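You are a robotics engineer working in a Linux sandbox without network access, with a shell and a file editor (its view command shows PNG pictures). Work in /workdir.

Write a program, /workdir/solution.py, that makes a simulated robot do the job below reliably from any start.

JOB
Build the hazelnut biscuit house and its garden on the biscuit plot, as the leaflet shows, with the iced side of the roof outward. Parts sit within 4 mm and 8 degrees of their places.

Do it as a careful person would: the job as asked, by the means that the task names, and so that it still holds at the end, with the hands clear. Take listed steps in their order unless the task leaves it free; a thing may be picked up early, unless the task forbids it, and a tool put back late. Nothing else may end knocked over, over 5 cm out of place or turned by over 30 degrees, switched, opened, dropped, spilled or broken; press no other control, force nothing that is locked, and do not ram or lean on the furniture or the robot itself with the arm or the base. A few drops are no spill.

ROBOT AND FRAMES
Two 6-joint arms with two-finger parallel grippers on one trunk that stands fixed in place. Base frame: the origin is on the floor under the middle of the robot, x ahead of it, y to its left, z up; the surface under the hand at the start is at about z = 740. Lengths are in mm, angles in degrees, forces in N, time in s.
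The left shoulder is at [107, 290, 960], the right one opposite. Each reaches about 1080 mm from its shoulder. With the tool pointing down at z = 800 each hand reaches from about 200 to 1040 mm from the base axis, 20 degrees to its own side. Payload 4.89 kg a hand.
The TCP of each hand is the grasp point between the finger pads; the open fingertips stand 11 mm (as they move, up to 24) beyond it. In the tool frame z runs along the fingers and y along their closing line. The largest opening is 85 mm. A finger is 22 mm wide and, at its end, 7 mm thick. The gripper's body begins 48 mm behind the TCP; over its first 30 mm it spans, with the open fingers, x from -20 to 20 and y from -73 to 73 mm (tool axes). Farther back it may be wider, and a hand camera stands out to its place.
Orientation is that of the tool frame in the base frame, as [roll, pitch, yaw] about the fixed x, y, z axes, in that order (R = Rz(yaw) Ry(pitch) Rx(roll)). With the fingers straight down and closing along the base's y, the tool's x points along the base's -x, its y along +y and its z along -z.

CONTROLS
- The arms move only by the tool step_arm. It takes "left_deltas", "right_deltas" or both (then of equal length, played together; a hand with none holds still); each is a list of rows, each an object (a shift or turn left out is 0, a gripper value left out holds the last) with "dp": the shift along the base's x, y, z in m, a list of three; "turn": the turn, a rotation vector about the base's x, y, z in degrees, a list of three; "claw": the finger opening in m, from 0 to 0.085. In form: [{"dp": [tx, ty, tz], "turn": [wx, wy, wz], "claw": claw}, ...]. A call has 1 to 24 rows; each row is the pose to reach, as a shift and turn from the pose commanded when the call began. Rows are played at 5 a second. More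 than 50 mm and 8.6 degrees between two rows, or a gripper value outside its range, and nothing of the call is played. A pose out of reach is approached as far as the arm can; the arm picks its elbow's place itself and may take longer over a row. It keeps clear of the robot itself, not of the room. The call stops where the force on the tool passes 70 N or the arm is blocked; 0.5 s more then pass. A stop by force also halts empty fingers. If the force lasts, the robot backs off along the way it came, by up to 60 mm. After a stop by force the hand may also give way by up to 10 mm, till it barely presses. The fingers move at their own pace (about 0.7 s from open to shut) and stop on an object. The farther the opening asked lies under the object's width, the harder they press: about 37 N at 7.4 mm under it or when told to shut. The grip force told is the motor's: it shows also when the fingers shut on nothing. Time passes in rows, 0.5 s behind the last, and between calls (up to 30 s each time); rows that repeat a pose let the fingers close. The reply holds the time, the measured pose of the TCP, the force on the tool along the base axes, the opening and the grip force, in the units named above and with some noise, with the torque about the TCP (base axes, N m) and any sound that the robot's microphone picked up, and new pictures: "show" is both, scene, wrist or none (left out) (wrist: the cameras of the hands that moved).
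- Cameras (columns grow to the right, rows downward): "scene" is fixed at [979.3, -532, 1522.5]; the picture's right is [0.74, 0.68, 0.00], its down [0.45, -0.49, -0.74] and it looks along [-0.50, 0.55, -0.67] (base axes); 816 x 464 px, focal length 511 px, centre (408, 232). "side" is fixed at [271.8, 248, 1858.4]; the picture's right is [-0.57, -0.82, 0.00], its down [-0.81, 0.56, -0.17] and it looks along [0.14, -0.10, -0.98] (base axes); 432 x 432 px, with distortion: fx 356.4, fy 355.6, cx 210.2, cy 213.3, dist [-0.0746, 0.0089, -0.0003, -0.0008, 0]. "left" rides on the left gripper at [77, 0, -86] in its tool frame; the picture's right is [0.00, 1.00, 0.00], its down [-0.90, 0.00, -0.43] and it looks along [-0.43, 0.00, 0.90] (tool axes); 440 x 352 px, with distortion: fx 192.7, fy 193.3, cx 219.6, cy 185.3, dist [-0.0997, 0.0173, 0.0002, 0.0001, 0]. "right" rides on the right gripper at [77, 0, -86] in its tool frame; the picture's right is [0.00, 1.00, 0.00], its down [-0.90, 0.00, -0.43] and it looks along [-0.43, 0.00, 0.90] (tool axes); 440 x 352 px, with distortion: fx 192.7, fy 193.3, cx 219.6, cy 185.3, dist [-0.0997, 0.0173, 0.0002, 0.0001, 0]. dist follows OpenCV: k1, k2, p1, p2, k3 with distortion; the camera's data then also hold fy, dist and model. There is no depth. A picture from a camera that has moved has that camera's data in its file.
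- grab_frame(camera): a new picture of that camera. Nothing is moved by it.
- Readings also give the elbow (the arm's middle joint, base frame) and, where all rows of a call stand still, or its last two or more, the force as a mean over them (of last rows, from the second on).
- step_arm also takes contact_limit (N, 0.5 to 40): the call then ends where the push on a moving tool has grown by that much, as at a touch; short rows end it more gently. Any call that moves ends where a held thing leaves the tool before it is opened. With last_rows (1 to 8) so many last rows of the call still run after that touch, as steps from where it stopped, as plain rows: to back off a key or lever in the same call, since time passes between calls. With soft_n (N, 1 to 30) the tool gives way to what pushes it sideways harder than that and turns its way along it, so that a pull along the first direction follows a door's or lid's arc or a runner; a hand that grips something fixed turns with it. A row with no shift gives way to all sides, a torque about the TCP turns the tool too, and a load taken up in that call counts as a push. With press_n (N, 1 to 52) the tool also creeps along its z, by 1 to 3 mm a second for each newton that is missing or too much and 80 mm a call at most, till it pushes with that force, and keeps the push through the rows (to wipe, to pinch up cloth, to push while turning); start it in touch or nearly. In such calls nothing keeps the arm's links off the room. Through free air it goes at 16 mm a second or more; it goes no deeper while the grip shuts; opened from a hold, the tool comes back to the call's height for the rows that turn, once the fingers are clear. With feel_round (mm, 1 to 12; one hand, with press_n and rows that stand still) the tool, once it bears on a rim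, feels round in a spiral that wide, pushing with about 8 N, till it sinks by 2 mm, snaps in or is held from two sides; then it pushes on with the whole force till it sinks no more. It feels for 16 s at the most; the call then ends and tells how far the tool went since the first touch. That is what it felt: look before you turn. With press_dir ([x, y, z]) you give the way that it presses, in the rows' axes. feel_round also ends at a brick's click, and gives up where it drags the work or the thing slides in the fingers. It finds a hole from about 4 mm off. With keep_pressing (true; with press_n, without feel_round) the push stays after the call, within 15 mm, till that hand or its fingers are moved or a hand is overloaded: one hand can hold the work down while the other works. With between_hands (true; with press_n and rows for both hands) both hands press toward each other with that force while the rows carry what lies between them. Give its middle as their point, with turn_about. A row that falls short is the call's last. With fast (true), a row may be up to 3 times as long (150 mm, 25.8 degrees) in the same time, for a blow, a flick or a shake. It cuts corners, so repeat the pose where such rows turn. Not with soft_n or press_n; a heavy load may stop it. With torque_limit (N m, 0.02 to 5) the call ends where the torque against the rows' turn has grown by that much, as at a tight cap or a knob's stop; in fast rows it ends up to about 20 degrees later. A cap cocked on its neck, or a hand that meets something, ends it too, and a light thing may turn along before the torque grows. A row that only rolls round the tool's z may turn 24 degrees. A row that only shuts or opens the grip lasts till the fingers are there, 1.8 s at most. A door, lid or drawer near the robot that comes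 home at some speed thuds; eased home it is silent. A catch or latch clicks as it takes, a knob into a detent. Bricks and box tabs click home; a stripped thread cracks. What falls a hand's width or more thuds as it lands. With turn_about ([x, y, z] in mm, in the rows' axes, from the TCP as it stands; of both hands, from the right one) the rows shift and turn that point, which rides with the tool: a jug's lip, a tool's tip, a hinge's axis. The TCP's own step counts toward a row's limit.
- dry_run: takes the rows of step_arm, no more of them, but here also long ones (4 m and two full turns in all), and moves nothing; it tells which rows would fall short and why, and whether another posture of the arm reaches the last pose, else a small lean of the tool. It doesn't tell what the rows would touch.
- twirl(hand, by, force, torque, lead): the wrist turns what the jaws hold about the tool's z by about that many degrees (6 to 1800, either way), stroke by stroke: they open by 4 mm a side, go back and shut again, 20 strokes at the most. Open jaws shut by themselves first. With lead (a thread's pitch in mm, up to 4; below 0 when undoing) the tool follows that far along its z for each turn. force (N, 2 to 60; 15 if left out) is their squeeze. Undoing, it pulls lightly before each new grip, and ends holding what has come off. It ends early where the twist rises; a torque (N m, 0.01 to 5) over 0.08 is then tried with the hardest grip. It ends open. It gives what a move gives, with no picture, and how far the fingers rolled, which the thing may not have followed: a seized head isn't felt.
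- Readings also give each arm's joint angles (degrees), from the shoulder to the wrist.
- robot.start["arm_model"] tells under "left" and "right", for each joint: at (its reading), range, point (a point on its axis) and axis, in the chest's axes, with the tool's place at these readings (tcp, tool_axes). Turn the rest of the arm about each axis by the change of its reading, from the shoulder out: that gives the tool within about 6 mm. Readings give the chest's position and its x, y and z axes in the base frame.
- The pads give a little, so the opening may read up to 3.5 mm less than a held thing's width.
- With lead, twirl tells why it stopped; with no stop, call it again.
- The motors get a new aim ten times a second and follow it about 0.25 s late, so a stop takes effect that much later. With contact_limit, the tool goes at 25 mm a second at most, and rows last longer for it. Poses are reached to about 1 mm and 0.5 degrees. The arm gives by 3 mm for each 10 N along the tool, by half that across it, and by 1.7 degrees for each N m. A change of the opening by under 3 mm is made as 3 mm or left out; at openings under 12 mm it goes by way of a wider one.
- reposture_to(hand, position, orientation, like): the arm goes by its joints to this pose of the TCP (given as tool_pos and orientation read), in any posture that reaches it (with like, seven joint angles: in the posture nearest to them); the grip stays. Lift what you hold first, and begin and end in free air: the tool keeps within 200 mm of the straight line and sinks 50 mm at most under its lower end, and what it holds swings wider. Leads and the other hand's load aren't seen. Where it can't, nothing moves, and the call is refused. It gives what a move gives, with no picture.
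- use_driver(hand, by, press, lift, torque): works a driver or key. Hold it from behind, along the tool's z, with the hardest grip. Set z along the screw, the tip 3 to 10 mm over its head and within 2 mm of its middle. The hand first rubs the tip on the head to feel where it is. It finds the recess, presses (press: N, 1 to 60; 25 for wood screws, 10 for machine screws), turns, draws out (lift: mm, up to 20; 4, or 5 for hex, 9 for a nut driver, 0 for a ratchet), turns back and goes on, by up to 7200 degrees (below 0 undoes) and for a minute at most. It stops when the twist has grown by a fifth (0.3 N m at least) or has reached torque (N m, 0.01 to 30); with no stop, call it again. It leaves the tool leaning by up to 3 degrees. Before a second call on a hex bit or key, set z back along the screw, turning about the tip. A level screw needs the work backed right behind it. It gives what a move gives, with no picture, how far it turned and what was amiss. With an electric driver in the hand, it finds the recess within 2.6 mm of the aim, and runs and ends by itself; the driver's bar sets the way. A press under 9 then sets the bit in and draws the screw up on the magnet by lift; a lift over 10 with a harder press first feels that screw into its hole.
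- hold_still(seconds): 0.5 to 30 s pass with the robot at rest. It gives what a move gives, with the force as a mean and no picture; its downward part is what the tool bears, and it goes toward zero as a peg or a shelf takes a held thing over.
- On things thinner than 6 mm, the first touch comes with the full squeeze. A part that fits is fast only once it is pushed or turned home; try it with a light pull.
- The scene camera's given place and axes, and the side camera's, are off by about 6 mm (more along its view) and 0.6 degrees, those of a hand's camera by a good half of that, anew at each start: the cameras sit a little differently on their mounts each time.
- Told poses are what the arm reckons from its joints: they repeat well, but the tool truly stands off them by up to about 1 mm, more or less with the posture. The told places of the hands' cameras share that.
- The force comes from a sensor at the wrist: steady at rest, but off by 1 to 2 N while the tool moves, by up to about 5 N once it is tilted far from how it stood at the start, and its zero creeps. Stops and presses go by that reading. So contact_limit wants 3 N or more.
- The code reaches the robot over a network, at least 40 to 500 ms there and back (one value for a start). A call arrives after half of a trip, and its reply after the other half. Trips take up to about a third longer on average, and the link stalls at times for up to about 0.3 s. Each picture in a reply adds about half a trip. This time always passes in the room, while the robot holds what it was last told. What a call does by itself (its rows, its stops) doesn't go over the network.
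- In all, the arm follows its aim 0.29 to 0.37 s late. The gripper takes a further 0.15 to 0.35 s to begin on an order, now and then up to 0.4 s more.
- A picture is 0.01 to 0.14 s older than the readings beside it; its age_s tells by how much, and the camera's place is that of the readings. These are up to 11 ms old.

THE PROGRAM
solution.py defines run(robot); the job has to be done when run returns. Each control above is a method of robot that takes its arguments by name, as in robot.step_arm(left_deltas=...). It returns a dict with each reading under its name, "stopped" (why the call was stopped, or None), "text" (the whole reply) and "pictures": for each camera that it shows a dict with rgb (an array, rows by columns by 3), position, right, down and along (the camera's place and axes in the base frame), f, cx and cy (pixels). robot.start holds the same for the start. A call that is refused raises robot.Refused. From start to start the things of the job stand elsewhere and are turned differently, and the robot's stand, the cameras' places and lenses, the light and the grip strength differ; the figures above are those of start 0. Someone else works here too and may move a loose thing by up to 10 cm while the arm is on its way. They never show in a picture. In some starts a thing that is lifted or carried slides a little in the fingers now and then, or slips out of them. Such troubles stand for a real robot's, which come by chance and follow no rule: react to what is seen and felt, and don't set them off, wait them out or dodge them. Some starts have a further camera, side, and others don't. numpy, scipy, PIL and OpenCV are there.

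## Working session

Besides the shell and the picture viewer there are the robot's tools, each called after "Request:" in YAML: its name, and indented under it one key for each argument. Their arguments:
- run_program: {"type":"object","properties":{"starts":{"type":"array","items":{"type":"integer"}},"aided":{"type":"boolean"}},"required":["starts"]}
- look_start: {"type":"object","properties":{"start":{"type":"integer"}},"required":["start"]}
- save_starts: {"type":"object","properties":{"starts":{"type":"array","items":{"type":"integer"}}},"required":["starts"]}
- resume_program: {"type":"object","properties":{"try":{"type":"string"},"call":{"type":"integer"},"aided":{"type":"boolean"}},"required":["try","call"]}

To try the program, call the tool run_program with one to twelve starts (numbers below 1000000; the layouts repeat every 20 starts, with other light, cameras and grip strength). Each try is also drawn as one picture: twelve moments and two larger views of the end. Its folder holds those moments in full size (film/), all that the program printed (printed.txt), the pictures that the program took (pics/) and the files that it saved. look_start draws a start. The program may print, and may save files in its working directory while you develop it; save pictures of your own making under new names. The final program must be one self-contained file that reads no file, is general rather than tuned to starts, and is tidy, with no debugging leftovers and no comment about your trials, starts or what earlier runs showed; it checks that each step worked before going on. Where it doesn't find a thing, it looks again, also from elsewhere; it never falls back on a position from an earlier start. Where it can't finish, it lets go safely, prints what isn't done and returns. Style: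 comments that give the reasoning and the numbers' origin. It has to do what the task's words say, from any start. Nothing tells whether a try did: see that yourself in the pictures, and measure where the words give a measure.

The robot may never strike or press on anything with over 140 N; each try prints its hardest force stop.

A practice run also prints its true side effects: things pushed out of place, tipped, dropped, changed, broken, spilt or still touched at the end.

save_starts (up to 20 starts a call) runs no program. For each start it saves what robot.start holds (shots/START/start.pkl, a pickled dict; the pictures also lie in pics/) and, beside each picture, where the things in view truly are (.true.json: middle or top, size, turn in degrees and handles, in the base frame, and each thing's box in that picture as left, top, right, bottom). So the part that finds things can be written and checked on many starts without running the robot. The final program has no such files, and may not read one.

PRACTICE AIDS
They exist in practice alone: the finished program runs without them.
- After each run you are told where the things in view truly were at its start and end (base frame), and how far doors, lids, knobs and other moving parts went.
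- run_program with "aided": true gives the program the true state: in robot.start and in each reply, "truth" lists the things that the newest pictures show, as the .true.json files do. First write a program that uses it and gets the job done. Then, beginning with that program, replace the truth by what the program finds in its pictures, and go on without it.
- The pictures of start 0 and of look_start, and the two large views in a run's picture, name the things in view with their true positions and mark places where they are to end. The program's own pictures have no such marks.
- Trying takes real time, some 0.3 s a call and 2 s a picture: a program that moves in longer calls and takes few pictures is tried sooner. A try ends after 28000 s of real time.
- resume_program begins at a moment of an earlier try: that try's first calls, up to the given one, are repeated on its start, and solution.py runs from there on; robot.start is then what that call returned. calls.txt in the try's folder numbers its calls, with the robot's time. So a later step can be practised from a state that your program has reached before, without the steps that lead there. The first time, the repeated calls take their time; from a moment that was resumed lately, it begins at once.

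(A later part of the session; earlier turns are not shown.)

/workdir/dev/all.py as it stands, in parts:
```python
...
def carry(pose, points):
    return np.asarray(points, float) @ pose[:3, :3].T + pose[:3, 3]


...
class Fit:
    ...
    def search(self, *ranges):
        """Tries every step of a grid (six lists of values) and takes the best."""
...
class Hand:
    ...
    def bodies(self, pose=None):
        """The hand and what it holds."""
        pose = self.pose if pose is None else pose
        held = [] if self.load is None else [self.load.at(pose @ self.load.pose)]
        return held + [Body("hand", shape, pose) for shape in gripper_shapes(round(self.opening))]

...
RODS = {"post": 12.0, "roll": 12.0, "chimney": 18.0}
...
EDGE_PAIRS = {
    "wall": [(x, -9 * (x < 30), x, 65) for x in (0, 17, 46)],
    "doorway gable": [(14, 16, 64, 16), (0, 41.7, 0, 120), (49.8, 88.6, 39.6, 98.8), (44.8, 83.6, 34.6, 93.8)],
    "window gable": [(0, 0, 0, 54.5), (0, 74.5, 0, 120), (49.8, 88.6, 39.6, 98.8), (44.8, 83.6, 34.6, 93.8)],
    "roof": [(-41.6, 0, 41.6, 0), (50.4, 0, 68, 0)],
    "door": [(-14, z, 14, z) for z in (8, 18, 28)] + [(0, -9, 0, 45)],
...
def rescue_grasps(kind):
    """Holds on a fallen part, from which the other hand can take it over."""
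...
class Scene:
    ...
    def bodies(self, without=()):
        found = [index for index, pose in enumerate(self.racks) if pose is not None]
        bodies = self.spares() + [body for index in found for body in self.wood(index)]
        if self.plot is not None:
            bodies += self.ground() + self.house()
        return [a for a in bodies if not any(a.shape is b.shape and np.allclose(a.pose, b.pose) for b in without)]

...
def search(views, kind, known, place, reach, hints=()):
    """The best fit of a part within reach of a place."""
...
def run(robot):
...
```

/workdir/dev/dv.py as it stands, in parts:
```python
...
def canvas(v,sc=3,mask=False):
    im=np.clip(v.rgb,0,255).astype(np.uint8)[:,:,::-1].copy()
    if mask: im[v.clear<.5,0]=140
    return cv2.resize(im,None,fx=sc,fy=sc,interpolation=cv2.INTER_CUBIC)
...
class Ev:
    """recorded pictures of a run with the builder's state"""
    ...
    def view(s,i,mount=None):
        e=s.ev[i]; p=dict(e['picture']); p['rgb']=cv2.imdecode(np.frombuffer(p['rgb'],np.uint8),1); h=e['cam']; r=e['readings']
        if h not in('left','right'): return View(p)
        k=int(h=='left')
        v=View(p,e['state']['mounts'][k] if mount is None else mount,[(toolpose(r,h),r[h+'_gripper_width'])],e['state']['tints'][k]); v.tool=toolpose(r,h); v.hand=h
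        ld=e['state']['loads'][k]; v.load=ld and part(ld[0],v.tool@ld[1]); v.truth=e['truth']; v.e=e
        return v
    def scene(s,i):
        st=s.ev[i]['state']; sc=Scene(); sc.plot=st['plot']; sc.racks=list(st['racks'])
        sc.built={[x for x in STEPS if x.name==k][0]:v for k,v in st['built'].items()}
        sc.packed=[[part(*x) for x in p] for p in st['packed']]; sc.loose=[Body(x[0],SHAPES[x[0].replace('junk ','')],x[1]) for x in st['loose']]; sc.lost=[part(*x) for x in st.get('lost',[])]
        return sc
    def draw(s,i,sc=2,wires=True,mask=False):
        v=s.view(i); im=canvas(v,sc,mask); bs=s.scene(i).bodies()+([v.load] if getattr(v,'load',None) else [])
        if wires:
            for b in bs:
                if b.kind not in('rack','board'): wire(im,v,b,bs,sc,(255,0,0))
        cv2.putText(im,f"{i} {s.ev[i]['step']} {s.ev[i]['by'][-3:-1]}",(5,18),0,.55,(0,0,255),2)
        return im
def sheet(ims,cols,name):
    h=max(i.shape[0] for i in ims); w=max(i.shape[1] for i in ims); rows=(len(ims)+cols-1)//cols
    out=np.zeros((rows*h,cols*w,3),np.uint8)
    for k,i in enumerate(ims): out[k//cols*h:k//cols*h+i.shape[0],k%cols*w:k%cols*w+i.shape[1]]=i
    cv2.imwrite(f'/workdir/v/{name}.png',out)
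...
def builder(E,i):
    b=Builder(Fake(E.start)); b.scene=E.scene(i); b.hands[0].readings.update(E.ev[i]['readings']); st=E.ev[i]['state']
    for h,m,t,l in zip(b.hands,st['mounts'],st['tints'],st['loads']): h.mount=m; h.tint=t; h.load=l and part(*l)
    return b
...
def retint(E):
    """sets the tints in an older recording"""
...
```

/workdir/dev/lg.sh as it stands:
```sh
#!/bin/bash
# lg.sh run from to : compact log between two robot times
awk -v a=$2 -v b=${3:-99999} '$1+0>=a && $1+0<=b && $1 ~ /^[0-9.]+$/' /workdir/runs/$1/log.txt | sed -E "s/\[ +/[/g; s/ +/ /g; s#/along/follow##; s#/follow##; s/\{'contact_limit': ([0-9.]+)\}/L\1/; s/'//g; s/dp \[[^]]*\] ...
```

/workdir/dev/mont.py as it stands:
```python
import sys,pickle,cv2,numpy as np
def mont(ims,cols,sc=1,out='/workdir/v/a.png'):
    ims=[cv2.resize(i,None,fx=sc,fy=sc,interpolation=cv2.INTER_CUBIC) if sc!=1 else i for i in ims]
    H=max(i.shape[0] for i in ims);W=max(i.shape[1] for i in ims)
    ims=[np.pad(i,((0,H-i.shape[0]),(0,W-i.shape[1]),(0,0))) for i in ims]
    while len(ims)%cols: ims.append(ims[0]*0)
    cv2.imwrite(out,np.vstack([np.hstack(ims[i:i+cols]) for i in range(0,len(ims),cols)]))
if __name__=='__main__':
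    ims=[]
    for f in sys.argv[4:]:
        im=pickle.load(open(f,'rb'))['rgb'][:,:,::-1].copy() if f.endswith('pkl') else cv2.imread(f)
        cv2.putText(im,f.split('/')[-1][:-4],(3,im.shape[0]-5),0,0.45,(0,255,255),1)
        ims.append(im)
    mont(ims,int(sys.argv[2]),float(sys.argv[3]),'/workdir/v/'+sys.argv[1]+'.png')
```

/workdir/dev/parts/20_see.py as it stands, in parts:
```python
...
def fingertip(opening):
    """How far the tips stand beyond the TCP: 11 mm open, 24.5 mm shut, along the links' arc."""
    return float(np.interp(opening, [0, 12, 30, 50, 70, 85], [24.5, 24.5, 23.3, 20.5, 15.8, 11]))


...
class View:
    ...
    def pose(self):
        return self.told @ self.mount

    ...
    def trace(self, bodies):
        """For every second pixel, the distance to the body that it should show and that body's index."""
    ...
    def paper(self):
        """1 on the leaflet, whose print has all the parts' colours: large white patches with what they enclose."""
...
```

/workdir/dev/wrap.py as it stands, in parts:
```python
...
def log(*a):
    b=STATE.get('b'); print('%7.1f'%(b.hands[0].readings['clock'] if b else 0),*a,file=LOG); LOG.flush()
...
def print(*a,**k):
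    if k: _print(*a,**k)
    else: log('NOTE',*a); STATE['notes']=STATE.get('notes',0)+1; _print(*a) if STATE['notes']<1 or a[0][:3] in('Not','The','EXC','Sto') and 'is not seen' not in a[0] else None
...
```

```bash
cd /workdir/dev; python3 nt.py '024*' | grep -v ':$'; cat > ck.py <<'E'
# ck.py run... : hardest squeeze, robot time, notes
import sys,glob,re
for r in sys.argv[1:]:
  for d in sorted(glob.glob('/workdir/runs/'+r)):
    sq=[];F=0;step='';hard=[]
    for l in open(d+'/log.txt'):
        m=re.search(r'===== (.*)',l)
        if m: step=m.group(1)
        m=re.search(r'F \[(.*?)\] w (\S+) (\S+)',l)
        if m:
            f=sum(float(x)**2 for x in m.group(1).split())**.5; s=float(m.group(3))
            if s>14 or f>16: hard.append((step,round(s),round(f)))
    out={}
    for st,s,f in hard: out[st]=(max(out.get(st,(0,0))[0],s),max(out.get(st,(0,0))[1],f))
    print(d.split('/')[-1],out)
E
python3 ck.py '024*'
```

```text
024_start103
471 left fir crown: The right roof panel AMISS F85(z847 y0.7)
775 right gate post: The house and its garden are built
024_start106
879 left side fence: SLIP F97(z768 y0.0)
1329 right gate post: The house and its garden are built
024_start107
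788 right gate post: The house and its garden are built
024_start110
519 left fir crown: The right roof panel AMISS F88(z846 y0.7)
835 right gate post: The house and its garden are built
024_start103 {'left wall': (25, 1)}
024_start106 {'left wall': (18, 1), 'right wall': (18, 1), 'doorway gable': (18, 1), 'window gable': (18, 2), 'left roof panel': (18, 3), 'right roof panel': (18, 3), 'left fir foot': (18, 1), 'right fir foot': (18, 1), 'left fir crown': (18, 1), 'right fir crown': (18, 2), 'left side fence': (18, 1), 'right side fence': (16, 2), 'left front fence': (18, 1), 'right front fence': (18, 1)}
024_start107 {}
024_start110 {}
```

```bash
cd /workdir/dev; grep -n "grip" /workdir/runs/024_start106/log.txt | sed -E 's/^[0-9]+: *([0-9.]+).* w /\1 /' | head -40 | tr '\n' ';'; echo; grep "grip" /workdir/runs/024_start103/log.txt | sed -E 's/^ *([0-9.]+).* w /\1 /' | head -30 | tr '\n' ';'; echo;  grep "grip" /workdir/runs/024_start107/log.txt | sed -E 's/^ *([0-9.]+).* w /\1 /' | head -30 | tr '\n' ';'; cat gr2.py | head -20
```

```text
101.7 6.8 1.5  ;103.6 20.7 0.1  ;105.5 6.8 2.1  ;107.4 20.7 0.1  ;109.4 6.8 2.7  ;111.3 20.7 0.2  ;113.2 6.8 1.9  ;115.1 20.7 0.0  ;117.0 6.8 2.3  ;118.9 20.7 0.1  ;120.9 6.8 2.7  ;122.8 20.7 0.0  ;124.7 6.8 2.2  ;126.6 20.7 0.0  ;128.6 6.8 17.5  ;181.6 6.8 1.7  ;183.5 20.7 0.0  ;185.6 6.8 2.1  ;187.5 20.7 0.0  ;189.4 6.8 2.3  ;191.3 20.7 0.1  ;193.2 6.8 2.3  ;195.1 20.7 0.1  ;197.0 6.8 17.3  ;238.4 6.8 2.0  ;240.3 20.7 0.0  ;242.2 6.8 1.4  ;244.1 20.7 0.0  ;246.0 7.1 1.6  ;247.9 20.7 0.0  ;249.8 6.8 18.5  ;295.9 6.8 2.9  ;297.9 20.7 0.0  ;299.9 6.8 2.2  ;301.8 20.7 0.1  ;303.7 6.8 1.6  ;305.6 20.7 0.0  ;307.5 6.8 17.9  ;368.2 6.8 3.6  ;414.0 6.8 1.1  ;
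81.5 6.5 25.1  ;115.1 7.3 2.7  ;116.8 20.8 0.1  ;118.3 6.8 3.5  ;149.5 6.8 4.6  ;186.5 6.8 3.0  ;188.0 20.8 0.0  ;189.6 6.8 3.7  ;232.2 6.8 5.2  ;272.1 6.8 2.6  ;273.7 20.8 0.1  ;275.2 6.8 2.9  ;276.7 20.8 0.0  ;278.2 6.8 3.8  ;313.1 7.3 3.8  ;344.5 11.2 1.3  ;377.9 17.9 2.4  ;415.0 6.8 4.5  ;448.7 6.8 3.7  ;483.3 6.8 3.0  ;484.8 20.8 0.1  ;486.3 6.8 3.1  ;575.0 6.8 1.9  ;576.5 20.8 0.0  ;578.0 6.8 3.4  ;617.1 6.8 2.9  ;619.0 20.8 0.0  ;620.5 6.8 3.9  ;651.8 6.8 3.6  ;689.7 6.8 4.4  ;
87.9 6.7 3.1  ;122.9 6.7 2.7  ;124.5 20.8 0.1  ;126.2 6.7 3.4  ;162.3 6.7 4.5  ;201.9 6.7 3.4  ;247.4 6.7 1.0  ;249.1 20.8 0.0  ;250.7 6.7 3.0  ;252.3 20.8 0.0  ;254.0 6.7 3.1  ;296.1 6.7 1.0  ;297.7 20.8 0.1  ;299.4 6.7 2.3  ;301.0 20.8 0.1  ;302.6 6.7 3.2  ;339.4 6.7 3.8  ;377.3 11.5 0.8  ;413.3 17.9 1.7  ;414.8 31.7 0.0  ;416.4 17.9 3.1  ;459.3 6.7 4.6  ;493.5 6.7 3.6  ;528.4 6.7 3.5  ;565.5 6.7 3.0  ;567.2 20.8 0.0  ;568.8 6.7 3.2  ;610.4 6.7 3.4  ;644.4 6.7 3.2  ;680.7 6.7 3.9  ;import sys,re,glob
name=sys.argv[1]
for r in sys.argv[2:]:
  for d in sorted(glob.glob('/workdir/runs/'+r)):
    seq=None; step=''
    try: f=open(d+'/log.txt')
    except: continue
    out=''
    for l in f:
        m=re.search(r'===== (.*)',l)
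        if m: step=m.group(1)
        if name not in step: continue
        m=re.search(r'#\d+ . (\S+) .* w (\S+) (\S+)',l)
        if m and float(m.group(2))<float(19 if name=='chimney' else 13): out+=' %s%s/%s'%('g' if 'fingers' in m.group(1) else '',m.group(2),m.group(3))
    if out: print(d[-11:],out[:150])
```

```bash
cd /workdir/dev; cat cs.py; cat why.py; ls ../runs | grep -E '^02[2-4]' | tr '\n' ' '; grep -c "NOTE found" ../runs/022*/log.txt; cat gal3.py
```

```text
# cs.py case... : offline plan for found parts
from dv import *
CASES='s11:33 s11:79 s11:105 s11:174 s11:210 s11:325 s11:404 s12:53 s12:155 s12:410 s12:443 s12:492 s12:577 s12:687 s13:27 s13:66 s13:284 s13:317 s13:336 s13:402 s2:51 s2:65 s2:187 s2:211 s2:268 s2:300 s2:780 s4:240 s4:296 s4:312 s4:437 s5:27 s5:199 s5:340 s5:395 s6:58 s6:106 s6:241 s6:260 s6:445 s9:63 s9:171 s9:218'.split()
for a in sys.argv[1:] or ['022'+c for c in CASES]:
    E,b,body,step=case(a); t=time.time()
    pl=b.placings(step,[body]); r='direct' if b.direct([body],pl) else None; n=''
    if not r:
        picks=b.rescues(body); n=len(picks); c=b.relay(body,picks,pl)
        if c: g=c[0].grasp; r='relay %s w%.0f gape %.0f tilt %.1f'%(c[0].hand.side,g.width,g.open-g.width,g.approach[0])
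        else:
            c=b.clearing(body,picks); r='clear w%.0f to %s'%(c[0].grasp.width,(c[1]-c[0].tool)[:3,3].round()) if c else 'NONE'
    print(a,body.kind,body.centre.round(),'y%.1f'%abs(body.pose[2,1]),len(pl),n,r,'%.0fs'%(time.time()-t),flush=True)
from dv import *
for a in sys.argv[1:]:
    E,b,body,step=case(a); sc=b.scene; ob=sc.obstacles([body]); C=collections.Counter()
    for given,flip in itertools.product(rescue_grasps(body.kind),symmetries(body)):
        g=given.turned(flip); T=body.pose@g.pose
        if T[2,2]>-.45: continue
        key=(round(g.width),round(g.approach[0],1))
        cs=[ob.clearance(T,g.width)]+[ob.clearance(g.backed(T,by),g.open) for by in (0,4,18,35)]
        if min(cs)<.3:
            k=int(np.argmin(cs)); TT,w=(T,g.width) if k==0 else (g.backed(T,(0,4,18,35)[k-1]),g.open)
            who=min(ob.bodies,key=lambda x:Obstacles([x],-1e4,ob.boards+(1e3,0,0)).clearance(TT,w)); c=Obstacles([who],-1e4,ob.boards+(1e3,0,0)).clearance(TT,w)
            C[key+((who.kind if c<.3 else 'table/leaflet'),round(min(cs)))]+=1
        else:
            r=[]
            for h in b.hands:
                j=h.solve(T); r.append('reach' if j is None else 'ok' if ob.arm_clear(h.links(j)) else 'arm')
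            C[key+tuple(r)]+=1
    print(a,body.kind,body.centre.round(),ob.far,ob.boards[:,1].max())
    D=collections.defaultdict(list)
    for k,v in C.items(): D[k[:2]].append('%s/%s:%d'%(k[2],k[3],v))
    for k in D: print('   ',k,' '.join(D[k]))
022_start11 022_start12 022_start13 022_start2 022_start4 022_start5 022_start6 022_start9 023_start11 023_start13 023_start4 023_start5 023_start9 024_start103 024_start106 024_start107 024_start110 ../runs/022_start11/log.txt:24
../runs/022_start12/log.txt:39
../runs/022_start13/log.txt:34
../runs/022_start2/log.txt:44
../runs/022_start4/log.txt:37
../runs/022_start5/log.txt:22
../runs/022_start6/log.txt:34
../runs/022_start9/log.txt:24
# first-round views of a find, with the found pose (blue) and the true centre (red)
from dv import *
ims=[]
for a in sys.argv[1:]:
    E,b,body,step=case(a); i=int(a.split(':')[1])
    j=i
    while 'find' in E.ev[j-1]['by'] and i-j<9: j-=1
    v=E.view(j); im=canvas(v,2)
    for p in pieces([body]): wire(im,v,p,[],2)
    for t in v.truth or []:
        if t['name']=='gate post': cv2.circle(im,tuple(int(x) for x in v.project(np.array(t['centre']))*2),22,(0,0,255),1)
    im=cv2.resize(im[:500,100:780],None,fx=.66,fy=.66,interpolation=cv2.INTER_AREA)
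    cv2.putText(im,a[3:]+' '+body.kind,(3,14),0,.45,(0,0,255),1); ims.append(im)
sheet(ims,3,'a')
```

```bash
cd /workdir/dev; for s in 2 12 6 5; do grep -n "does not go in" ../runs/022_start$s/log.txt | grep NOTE | awk '{print $2,$4,$5,$6}' | tr '\n' ';'; echo; done; grep -h "pictures to 211\|pictures to 443" ../runs/022_start2/log.txt ../runs/022_start12/log.txt
```

```text
1781.8 Left fir foot:;
2959.8 Right fir foot:;
3542.2 Right gate post:;
2371.3 Chimney: the chimney;2666.1 Chimney: the chimney;
 1677.2 NOTE found foot [617.  31. 788.] up [ 0.   -0.01  1.  ] err [-0.4  0.5 -0.3] pictures to 211
 2861.3 NOTE found foot [664.  56. 788.] up [-0.01  0.05  1.  ] err [ 1.  -0.1 -1.4] pictures to 443
```

```bash
cd /workdir/dev; F=1 W=170 ./lg.sh 022_start2 1677 1730 | cut -d' ' -f2- | head -50
```

```text
1677.2 #699 picture 211 left find/look_about/views/view
1677.2 fit [find, search, match] foot 1 step [0.45 -0.35 -0.44 -5.84 0.65 2.85] sup 0.02 seen 609
1677.2 fit [find, search, match] foot 1 step [-1.12 1.1 0.35 -0.17 0.15 -0.23] sup 0.74 seen 486
1677.2 fit [find, search, match] foot 1 step [-0.83 1.08 -1.81 0.44 1.91 -0.02] sup 0.73 seen 486
1677.2 fit [find, search, match] foot 1 step [1.02 -0.92 0.17 -3.27 9.62 -0.6 ] sup 0.73 seen 486
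1677.2 fit [find, search, match] foot 1 step [3.59 -1.69 0.03 -0.31 -9.52 -1.27] sup 0.71 seen 486
1677.2 fit [find, search, match] foot 1 step [0.85 -0.19 -0.25 -0.35 -3.42 -3.07] sup 0.45 seen 469
1677.2 fit [find, search, match] foot 1 step [-0.65 -1.05 -0.54 1.3 -3.64 5.72] sup 0.44 seen 470
1677.2 fit [find, search, match] foot 1 step [-0. 0. 0. 0.01 -0.01 -0.01] sup 0.74 seen 486
1677.2 fit [find, search, match] foot 1 step [-0.11 0.23 0.42 -0.61 -0.31 1.18] sup 0.37 seen 495
1677.2 fit [find, search, match] foot 1 step [0.13 -0.25 0.39 0.57 0.35 1.13] sup 0.38 seen 494
1677.2 fit [work, find, search] foot 1 step [-1.8 -1.05 3.29 0. 0. 0.25] sup 0.08 seen 686
1677.2 NOTE found foot [617. 31. 788.] up [0. -0.01 1. ] err [-0.4 0.5 -0.3] pictures to 211
1677.2 ===== left fir foot
1677.2 #700 l along/follow 13 -> [660.6 -5.5 884.5] [179.7 -0.1 89. ] F [0. -0.7 1.7] w 20.7 0.1 
1689.4 #701 picture 212 left seize/close_views/views/view
1689.4 #702 l along/follow 8 -> [571.1 -3.8 869.6] [179.3 0.1 88.9] F [0.3 0.3 1.3] w 20.7 0.0 
1692.3 #703 picture 213 left seize/close_views/views/view
1692.3 fit [pick, seize, fit_spare] foot 1 step [0.18 -0.67 -0.13 -0.02 0.08 0.17] sup 0.73 seen 100
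1692.3 #704 l along/follow 7 -> [616.7 30.4 847.4] [179.3 -0.4 88.9] F [0.6 0.3 1.7] w 20.7 0.1 
1695.2 #705 l feel/follow 10 L5 -> [617.9 29.4 809.4] [179.5 0.1 88.9] F [0.1 0.6 2. ] w 20.7 0.1 
1698.1 #706 l fingers/follow 2 -> [617.9 29.4 809.6] [179.5 0.1 88.9] F [0.1 0.4 1.9] w 6.9 17.5 
1700.0 #707 l along/follow 5 -> [617.7 29.7 852.8] [179.5 0.1 88.9] F [-0.3 -0.3 1. ] w 6.9 17.7 
1702.2 #708 l along/follow 17 -> [573.5 -185.4 844.4] [-179.9 0.1 89.4] F [0.6 0. 1.1] w 6.9 17.5 
1706.8 #709 picture 214 left work/work/build/view
1706.8 fit [work, build, sight_plot] plot 1 step [-1.24 -0.27 0.15 0.01 0.02 0.08] sup 1.00 seen 73
1706.8 #710 l feel/follow 19 L3 -> [574.5 -186.7 816.1] [-179.9 0.1 89.4] F [-0.6 0.3 3.7] w 6.9 18.3 TOUCH 11
1710.2 #712 r along/follow 22 -> [470.2 -235.4 858.9] [122. -0.1 89.9] F [-2.6 -1.1 2. ] w 85.2 0.0 
1716.3 #713 picture 215 right build/insert/watch/view
1716.3 fit [build, insert, watch] plot 1 step [0. 0. 0. 0. 0. 0.] [-1.02 1.03 -0.34 -0.03 -0. -0.11] sup 0.99 seen 52
1716.3 fit [build, insert, watch] foot 1 step [1.05 0.01 -0.16 -0.01 0.47 -0.02] sup 0.89 seen 45
1716.3 #714 l along/follow 3 -> [574.6 -186.5 827.8] [-179.9 0.2 89.4] F [-0.4 -0.2 1.5] w 6.9 17.7 
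1718.3 #715 l feel/follow 15 L3 -> [574.2 -187.7 815.7] [179.8 0.7 89.4] F [-0.2 0.2 2.5] w 6.9 17.9 TOUCH 6
1720.5 #716 picture 216 right build/insert/watch/view
1720.5 fit [build, insert, watch] plot 1 step [0. 0. 0. 0. 0. 0.] [-1. 1.02 -0.33 -0.03 0. -0.1 ] sup 0.99 seen 53
1720.5 fit [build, insert, watch] foot 1 step [-0.09 0.01 -0.43 -0.01 0.7 -0.01] sup 0.80 seen 45
1720.5 #717 l along/follow 3 -> [573.8 -187.2 827.3] [179.8 0.8 89.4] F [0.1 -0.1 1. ] w 6.9 17.3 
1722.5 #718 l feel/follow 14 L3 -> [574.1 -187.8 815.6] [180. 1.2 89.4] F [-0.3 1.3 4.2] w 6.9 18.1 TOUCH 5
1724.3 #719 picture 217 right build/insert/watch/view
1724.3 fit [build, insert, watch] plot 1 step [0. 0. 0. 0. 0. 0.] [-0.98 1.04 -0.36 -0.02 0.01 -0.11] sup 0.99 seen 52
1724.3 fit [build, insert, watch] foot 1 step [-0.02 0. 0.09 -0.01 0.4 -0.01] sup 0.90 seen 45
1724.3 #720 l along/follow 3 -> [574.6 -187.9 827.7] [180. 1.2 89.4] F [0.8 0.5 0.9] w 6.9 17.5 
1726.3 #721 l feel/follow 15 L3 -> [573.4 -187.5 815.7] [-179.9 1.2 89.4] F [-0.9 0.6 1.7] w 6.9 17.8 TOUCH 6
1728.2 #722 picture 218 right build/insert/watch/view
1728.2 fit [build, insert, watch] plot 1 step [0. 0. 0. 0. 0. 0.] [-0.99 1.02 -0.37 -0.02 0.01 -0.11] sup 0.99 seen 52
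1728.2 fit [build, insert, watch] foot 1 step [-0.29 0. 0.19 -0.01 0.62 -0.01] sup 0.90 seen 45
1728.2 #723 l along/follow 3 -> [572.7 -187. 828. ] [-179.8 1.7 88.9] F [-0.5 0.4 1.1] w 6.9 18.0 
```

```bash
cd /workdir/dev; grep -h " picture .*watch" ../runs/022_start12/log.txt | awk '$1>2880 && $1<2900{print $1,$4}' | head -2;  grep -h " picture .*build/view" ../runs/022_start6/log.txt | awk '$1>3400 && $1<3542{print $1,$4}' | head -2; grep -h " picture .*build/view" ../runs/022_start5/log.txt | awk '$1>2200 && $1<2666{print $1,$4}' | head -4; python3 - <<'E'
from dv import *
ims=[]
for r,i in (('022_start2',216),('022_start12',447)):
    E=Ev(r); ims.append(E.draw(i,1,wires=False))
sheet(ims,2,'a')
E
```

```text
2899.6 447
2240.9 345
2535.6 360
```

View /workdir/v/a.png

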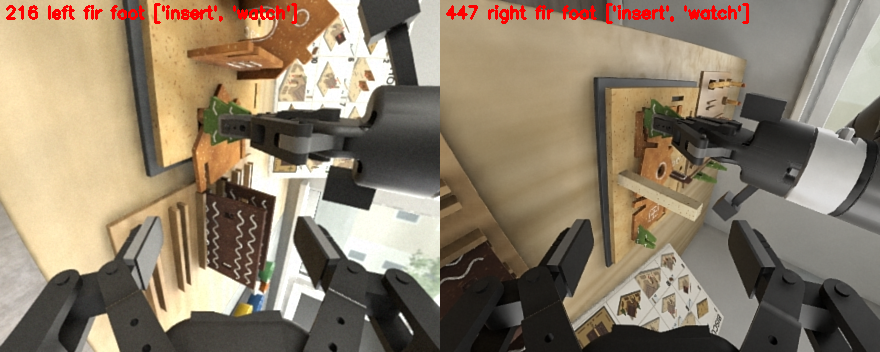

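```bash
cd /workdir/dev; for f in ../runs/022*/log.txt; do grep -B1 "TROUBLE the arm fell short\|TROUBLE there is no way\|TROUBLE the arm was stopped\|TROUBLE one arm\|TROUBLE a move was" $f | grep -v '^--' | sed -E 's/\[ +/[/g; s/ +/ /g; s/F \[.*//' | cut -c1-150 | paste - - | awk -v f=${f:18:2} '{ $1=""; $2=""; k=$0; gsub(/[-0-9.]+/,"",k); if(k!=p) print f,$0; p=k}' ; done | cut -c1-220| head -20
```

```text
1/   l along/follow/follow 8 dp [-0.33 81.08 47.57] -> [578.6 187.5 824.5] [-179.8 -59.6 -90. ] 1506.4 !!!!! TROUBLE the arm was stopped on its way
1/   l along/follow/follow 22 dp [-228.6 242.5 275.7] -> [573.1 192.4 831.1] [-175.6 -58.1 -94.9] 1510.3 !!!!! TROUBLE the arm was stopped on its way
2/   l along/follow/follow 9 dp [-75.22 9.42 43.61] -> [731.1 255.7 850.6] [-154.7 17.5 -176.2] 4423.0 !!!!! TROUBLE the arm was stopped on its way
2/   l along/follow/follow 15 dp [344.34 -123.44 -288.13] -> [695.5 306.8 819.9] [-165.6 -21.6 -123.9] 4511.7 !!!!! TROUBLE the arm fell short
2/   l along/follow/follow 15 dp [343.54 -122.94 -288.23] -> [695. 307.2 819.6] [-165.5 -21.8 -124. ] 4528.0 !!!!! TROUBLE the arm fell short
2/   l along/follow/follow 9 dp [-0.33 19.66 80.48] -> [693.8 326.7 892.1] [-166.1 -22.3 -123.8] 4531.9 !!!!! TROUBLE the arm fell short
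2/   l along/follow/follow 15 dp [344.04 -122.54 -288.53] -> [687.3 308.4 817.2] [-166.2 -22. -125.2] 4544.2 !!!!! TROUBLE the arm was stopped on its way
2/   l along/follow/follow 15 dp [344.24 -123.24 -287.83] -> [695.1 306.8 819.9] [-165.5 -21.8 -124. ] 4581.4 !!!!! TROUBLE the arm fell short
2/   l along/follow/follow 9 dp [-0.37 19.65 80.48] -> [694.2 326.6 892.7] [-166.1 -22.2 -123.7] 4585.6 !!!!! TROUBLE the arm fell short
2/   l along/follow/follow 15 dp [344.34 -122.84 -287.23] -> [687.9 307.9 817.7] [-166.1 -22. -125. ] 4598.1 !!!!! TROUBLE the arm was stopped on its way
2/   l along/follow/follow 15 dp [343.94 -123.04 -288.53] -> [696.2 306.7 820.3] [-165.3 -21.8 -124.1] 4610.3 !!!!! TROUBLE the arm fell short
3/   l along/follow/follow 22 dp [-22.2 51.91 -3.71] -> [733.2 336.1 880.3] [-158. 23.9 175.3] 2168.4 !!!!! TROUBLE the arm was stopped on its way
3/   l along/follow/follow 8 dp [5.12 129.53 28.55] -> [774.8 314.5 934.4] [-161.7 24.1 83.4] 2181.2 !!!!! TROUBLE the arm fell short
3/   l along/follow/follow 9 dp [16.04 15.71 79. ] -> [773.3 314.4 935. ] [-161.4 24.1 83.4] 2182.2 !!!!! TROUBLE the arm was stopped on its way
3/   l along/follow/follow 9 dp [16.26 15.65 78.93] -> [776.5 314.4 942.9] [-161.2 24. 83.1] 2183.5 !!!!! TROUBLE the arm was stopped on its way
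3/   l along/follow/follow 22 dp [-22.11 51.71 -2.64] -> [732.6 335.4 879.3] [-158.3 23.9 175. ] 2218.4 !!!!! TROUBLE the arm was stopped on its way
3/   l along/follow/follow 7 dp [-62.5 37.89 34.03] -> [543.6 112.5 817.1] [-178. -58. -93.1] 2581.1 !!!!! TROUBLE the arm was stopped on its way
3/   l along/follow/follow 16 dp [211.88 -265.71 -270.5 ] -> [518.8 211.6 892. ] [-133.8 -3.5 -146.6] 2799.0 !!!!! TROUBLE the arm was stopped on its way
3/   l along/follow/follow 11 dp [239.57 -231.59 -219.27] -> [590.9 203.6 915.9] [-124.5 10.5 -175.8] 2951.8 !!!!! TROUBLE the arm was stopped on its way
/l   r along/follow/follow 4 dp [0. 0. 25.55] -> [670.5 -198.8 882.2] [139.9 22.4 -155.2] 394.9 !!!!! TROUBLE one arm is in the other's way
```

```bash
cd /workdir/dev; for s in 2 4 5 6 9; do grep -B1 "TROUBLE the arm fell short\|TROUBLE there is no way\|TROUBLE the arm was stopped\|TROUBLE one arm\|TROUBLE a move was" ../runs/022_start$s/log.txt | grep -v '^--' | sed -E 's/\[ +/[/g; s/ +/ /g; s/F \[.*//; s/!!!!! TROUBLE//;s#/follow##g' | cut -c1-150 | paste - - | awk -v f=$s '{ $2=""; k=$0; gsub(/[-0-9.]+/,"",k); if(!(k in S)) print f,$0; S[k]=1}' ; done | cut -c1-200; python3 - <<'E'
from dv import *
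E=Ev('022_start4'); b=builder(E,5); h=b.hands[0]; print(h.ranges.T,h.at)
E
```

```text
2 392.6  r along 4 dp [0. 0. 25.55] -> [670.5 -198.8 882.2] [139.9 22.4 -155.2] 394.9 one arm is in the other's way
2 5823.7  l along 9 dp [-74.37 9.09 43.77] -> [590. 334.7 868.2] [-154.2 21.2 -175.1] 5826.6 the arm was stopped on its way
4 4121.3  l along 7 dp [-92.18 -65. -22.57] -> [334.1 330.6 941.1] [-177.7 26.8 -179.4] 4123.9 the arm fell short
5 2801.0  l along 5 dp [36.7 52.23 -63.21] -> [731.8 -3.9 889.7] [135.7 -0.4 -34.9] 2803.3 the arm fell short
5 2996.2  l along 4 dp [0. 0. 30.] -> [750.8 39.9 813.7] [-180. 24.2 -9.2] 2998.0 there is no way within reach
5 3091.6  l along 4 dp [0. 0. 30.] -> [750.6 39.4 814. ] [179.7 24.4 -8.6] 3093.5 there is no way within reach
5 3187.3  l along 4 dp [0. 0. 30.] -> [750.7 39.1 813.6] [-179.9 24.5 -9. ] 3189.2 there is no way within reach
6 1062.8  r along 8 dp [-41.84 -59.36 55.78] -> [439.8 -159. 879. ] [-179.7 60. -124.8] 1065.5 one arm is in the other's way
6 1065.5  l along 5 dp [0. 0. 35.82] -> [569.2 -82. 861.1] [-112.9 -0.2 143. ] 1068.0 one arm is in the other's way
6 3255.9  l along 9 dp [0.07 -85.28 0.67] -> [397.8 413.2 850.7] [-154.1 24.3 -174.8] 3257.7 the arm fell short
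[[-170.  -95.    2.  -66. -170. -175.]
 [ 170.  112.  164.  273.  170.  175.]] [  1.46  16.84  94.3  111.17  90.02   1.43]
```

```bash
cd /workdir/dev; W=150 ./lg.sh 022_start2 380 396 | cut -d' ' -f3- | sed 's/F \[.*\] w/w/'; W=150 ./lg.sh 022_start6 1055 1069 | cut -d' ' -f3-| sed 's/F \[.*\] w/w/'; W=150 ./lg.sh 022_start5 2795 2804 | cut -d' ' -f3-| sed 's/F \[.*\] w/w/'
```

```text
#159 l along/follow 24 -> [547.3 2.4 912. ] [147.6 18.6 26.5] w 20.7 0.0 
#160 l along/follow 7 -> [591. -90.1 871.4] [134.9 -0.1 -0.2] w 20.7 0.0 
#161 picture 54 left seize/close_views/views/view
#163 l along/follow 5 -> [590.8 -152.9 935.2] [135. -0.1 -0.1] w 20.7 0.0 
#164 picture 55 left seize/close_views/views/view
!!!!! TROUBLE the window gable is not seen where it should be
NOTE Window gable: the window gable is not seen where it should be.
#165 r along/follow 4 -> [670.5 -198.8 882.2] [139.9 22.4 -155.2] w 14.1 4.6 
!!!!! TROUBLE one arm is in the others way
NOTE Setting the window gable down where the hand is: one arm is in the others way.
#167 r feel/follow 19 L3 -> [670.9 -198.8 826. ] [139.9 22.3 -155.1] w 14.1 4.5 
#418 l feel/follow 6 L5 -> [569.2 -82.1 825. ] [-112.9 -0.2 143. ] w 20.8 0.1 
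#419 l fingers/follow 2 -> [569.3 -82.1 825. ] [-112.9 -0.2 143. ] w 6.7 25.4 
#420 r fingers/follow 2 -> [481.6 -99.9 822.8] [-179.7 60. -124.8] w 20.5 0.0 
#421 r along/follow 8 -> [439.8 -159. 879. ] [-179.7 60. -124.8] w 20.5 0.2 
!!!!! TROUBLE one arm is in the others way
NOTE Right roof panel: one arm is in the others way.
#423 l along/follow 5 -> [569.2 -82. 861.1] [-112.9 -0.2 143. ] w 6.7 25.7 
!!!!! TROUBLE one arm is in the others way
NOTE Setting the roof down where the hand is: one arm is in the others way.
#425 l feel/follow 24 L3 -> [569.2 -81.9 805.6] [-112.8 -0.2 143. ] w 6.7 26.0 TOUCH 21
#1169 l along/follow 3 -> [694.4 -55.2 942.7] [134.8 0. -35. ] w 32.4 0.1 
#1170 picture 373 left seize/close_views/views/view
#1172 l along/follow 5 -> [731.8 -3.9 889.7] [135.7 -0.4 -34.9] w 30.3 0.1 
!!!!! TROUBLE the arm fell short
NOTE Chimney: the arm fell short.
#1173 r along/follow 4 -> [692.7 -130.2 875.9] [168.2 -43.9 71.9] w 16.5 6.5 
```

```bash
cd /workdir/dev; python3 - <<'E'
from dv import *
for k in EDGE_PAIRS:
    D=collections.OrderedDict()
    for g in rescue_grasps(k):
        if g.width==RODS.get(k,7.0) and k not in RODS: continue
        if k in RODS and g.approach[0]==0 and abs(g.pose[1,2])<.5: continue
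        key=(round(g.width),tuple(carry(g.pose,[0,0,fingertip(g.width)])[[0,2]].round(-1).astype(int)) if g.approach[0]==0 else None)
        D.setdefault((round(g.width),round(g.open-g.width,1),abs(round(g.approach[0],1))),[]).append(round(g.merit,1))
    print(k,' '.join('w%d/g%g/t%g:%d(%g)'%(*a,len(v),max(v)) for a,v in D.items()))
E
for s in 2 4 5 6 9 11 12 13; do python3 nt.py 022_start$s | grep -E "gable|roof" | sed -E 's/ e[0-9]+//g; s/ [a-z ]*gable:/ G:/; s/ [a-z ]*roof panel:/ R:/' | cut -c1-210 | grep " R[lr]"; done
```

```text
wall w74/g10/t0:16(-0.1) w74/g10/t0.5:32(-2.1) w65/g14/t0:8(-3) w65/g14/t0.5:16(-5)
doorway gable w50/g14/t0:8(-2.9) w50/g14/t0.5:16(-4.9) w78/g1.8/t0:8(-3.8) w78/g6.5/t0.5:16(-2.6) w14/g14/t0:8(-4.8) w14/g14/t0.5:12(-6.8) w14/g1.8/t0.5:4(-10.7)
window gable w54/g14/t0.5:8(-2.9) w54/g10/t0.5:8(-2.1) w46/g14/t0.5:8(-2.9) w46/g10/t0.5:8(-2.1) w14/g14/t0:8(-5.5) w14/g14/t0.5:12(-7.5) w14/g1.8/t0.5:4(-11.3)
roof w83/g1.8/t0.5:8(-6.8) w18/g1.8/t0.5:8(-6.8)
door w28/g14/t0:24(0.1) w28/g14/t0.5:48(-1.9) w54/g14/t0:8(0.1) w54/g14/t0.5:16(-1.9)
foot w52/g14/t0:8(-0.1) w52/g14/t0.5:16(-2.1) w55/g14/t0:8(0.1) w55/g14/t0.5:16(-1.9) w42/g14/t0:8(0) w42/g14/t0.5:16(-2)
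crown w52/g14/t0:8(-0.4) w52/g14/t0.5:16(-2.4) w76/g6.5/t0:8(-0.6) w76/g6.5/t0.5:16(-2.6) w43/g14/t0:8(-0.1) w43/g14/t0.5:16(-2.1) w30/g14/t0:8(-0.2) w30/g14/t0.5:16(-2.2)
fence w60/g14/t0:8(0.1) w60/g14/t0.5:16(-1.9) w41/g14/t0:16(0.1) w41/g14/t0.5:32(-1.9)
post w12/g14/t0:32(0.1) w12/g14/t0.5:64(-1.9)
roll w12/g14/t0:32(-0.2) w12/g14/t0.5:64(-2.2)
chimney w18/g14/t0:24(0.1) w18/g14/t0.5:48(-1.9)
262 G: DROP@bring F51(z788 y0.8) Rr14.4/0., UNSEEN one arm is in others way F65(z763 y1.0) Rr14.4/-0.5, UNSEEN F79(z763 y1.0) Rr14.4/-0.5, UNSEEN F93(z763 y1.0) Rr14.4/-0.5, UNSEEN F107(z763 y1.0) Rr14.4/-0.5, 
319 G: DROP@bring F58(z763 y1.0) Rr50.0/0.,
751 R: DROP@bring F106(z764 y1.0) Rr17.6/-0.5, MET Rr17.6/0.5, GONE F120(z764 y1.0) Rr83.2/0.5, MET Rr83.2/-0.5, MET Rr17.6/0.5, MET Rr17.6/-0.5, MET Rr17.6/0.5, one arm is in others way+ F142(z764 y1.0) Rr17.6
1084 R: DROP@bring F171(z764 y1.0) Rr17.6/0.5, MET Rr17.6/-0.5, MET Rr17.6/-0.5, MET Rr17.6/0.5, MET Rr83.2/-0.5, MET Rr83.2/0.5, MET Rr83.2/-0.5, MET Rr83.2/0.5, MET Rr17.6/-0.5,
534 R: DROP@bring F79(z758 y1.0) Rl83.2/0.5,
765 R: DROP@ins F105(z761 y1.0) Rr83.2/-0.5,
938 G: DROP@bring F155(z760 y1.0) Rr14.4/0., UNSEEN NF F197(z759 y0.9) Rr14.4/0., UNSEEN SLIP NF F262(z764 y0.9) Rr54.5/-0.5, The left wall AMISS The right wall AMISS The window gable AMISS NF++ GIVEN UP left w
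```

```bash
cd /workdir/dev; python3 why.py 022s2:65 022s12:155 | cut -c1-200; python3 cs.py 022s2:65 022s12:155
```

```text
022s2:65 window gable [ 613. -203.  764.] 793.9712762324482 343.64574314287637
    (54, np.float64(0.5)) roof/-14:4 roof/-4:4
    (54, np.float64(-0.5)) roof/-4:4 roof/-14:4
    (46, np.float64(0.5)) wall/-7:8
    (46, np.float64(-0.5)) wall/-7:8
    (14, np.float64(0.0)) wall/-5:2 wall/-6:6
    (14, np.float64(0.5)) wall/-7:2 ok/reach:1 plot/-2:1 roof/-8:2 doorway gable/-14:1 doorway gable/-13:1
    (14, np.float64(-0.5)) ok/ok:2 plot/-2:2 wall/-7:2 doorway gable/-14:1 doorway gable/-13:1
022s12:155 window gable [ 683. -180.  760.] 856.7147323323702 344.6270823454712
    (54, np.float64(0.5)) table/leaflet/-1:2 table/leaflet/-4:2 junk doorway gable/-6:4
    (54, np.float64(-0.5)) junk doorway gable/-6:4 table/leaflet/-1:2 table/leaflet/-4:2
    (46, np.float64(0.5)) ok/ok:2 plot/-1:2 wall/-7:4
    (46, np.float64(-0.5)) wall/-7:4 ok/ok:2 plot/-1:2
    (14, np.float64(0.0)) ok/ok:2 plot/-1:2 wall/-5:4
    (14, np.float64(0.5)) ok/ok:3 ok/reach:1 plot/0:2 wall/-4:2
    (14, np.float64(-0.5)) ok/reach:1 plot/0:2 ok/ok:3 wall/-4:2
022s2:65 window gable [ 613. -203.  764.] y1.0 36 4 relay right w14 gape 14 tilt -0.5 2s
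022s12:155 window gable [ 683. -180.  760.] y1.0 36 23 relay right w14 gape 14 tilt 0.0 2s
```

```bash
cd /workdir/dev; cat > pp.py <<'E'
from dv import *
ims=[]
for r in ('022_start5','022_start9','022_start13','024_start103','024_start106','024_start110'):
    E=retint(Ev(r)); js=[j for j,e in enumerate(E.ev) if 'look_about' in e['by']]; js=js[::max(1,len(js)//25)]; out=[]
    for j in js:
        v=E.view(j); m=v.paper()[::2,::2]; d,idx=v.trace(E.scene(j).bodies()); out.append((int((m*(idx>=0)).sum()),j,int(m.sum())))
    out.sort(reverse=True); print(r,out[:4],sum(o[0]>100 for o in out),len(out))
    j=out[0][1]; v=E.view(j); im=canvas(v,1); im[v.paper()>0,1]=0; ims.append(cv2.resize(im,None,fx=.7,fy=.7,interpolation=cv2.INTER_AREA))
sheet(ims,3,'a')
E
python3 pp.py
```

```text
022_start5 [(208, 422, 5213), (168, 278, 10099), (40, 211, 5848), (15, 248, 10791)] 2 26
022_start9 [(1029, 347, 6784), (1018, 379, 9587), (1015, 288, 8834), (719, 243, 6868)] 10 28
022_start13 [(691, 270, 3072), (636, 60, 7275), (316, 317, 7256), (111, 407, 6094)] 4 26
024_start103 [(1110, 124, 9834), (823, 84, 8827), (740, 85, 7780), (635, 80, 6299)] 8 15
024_start106 [(369, 96, 4779), (180, 91, 6240), (165, 133, 1416), (120, 95, 6064)] 4 15
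024_start110 [(1521, 86, 9135), (1080, 126, 8468), (942, 83, 7487), (865, 87, 9854)] 9 15
```

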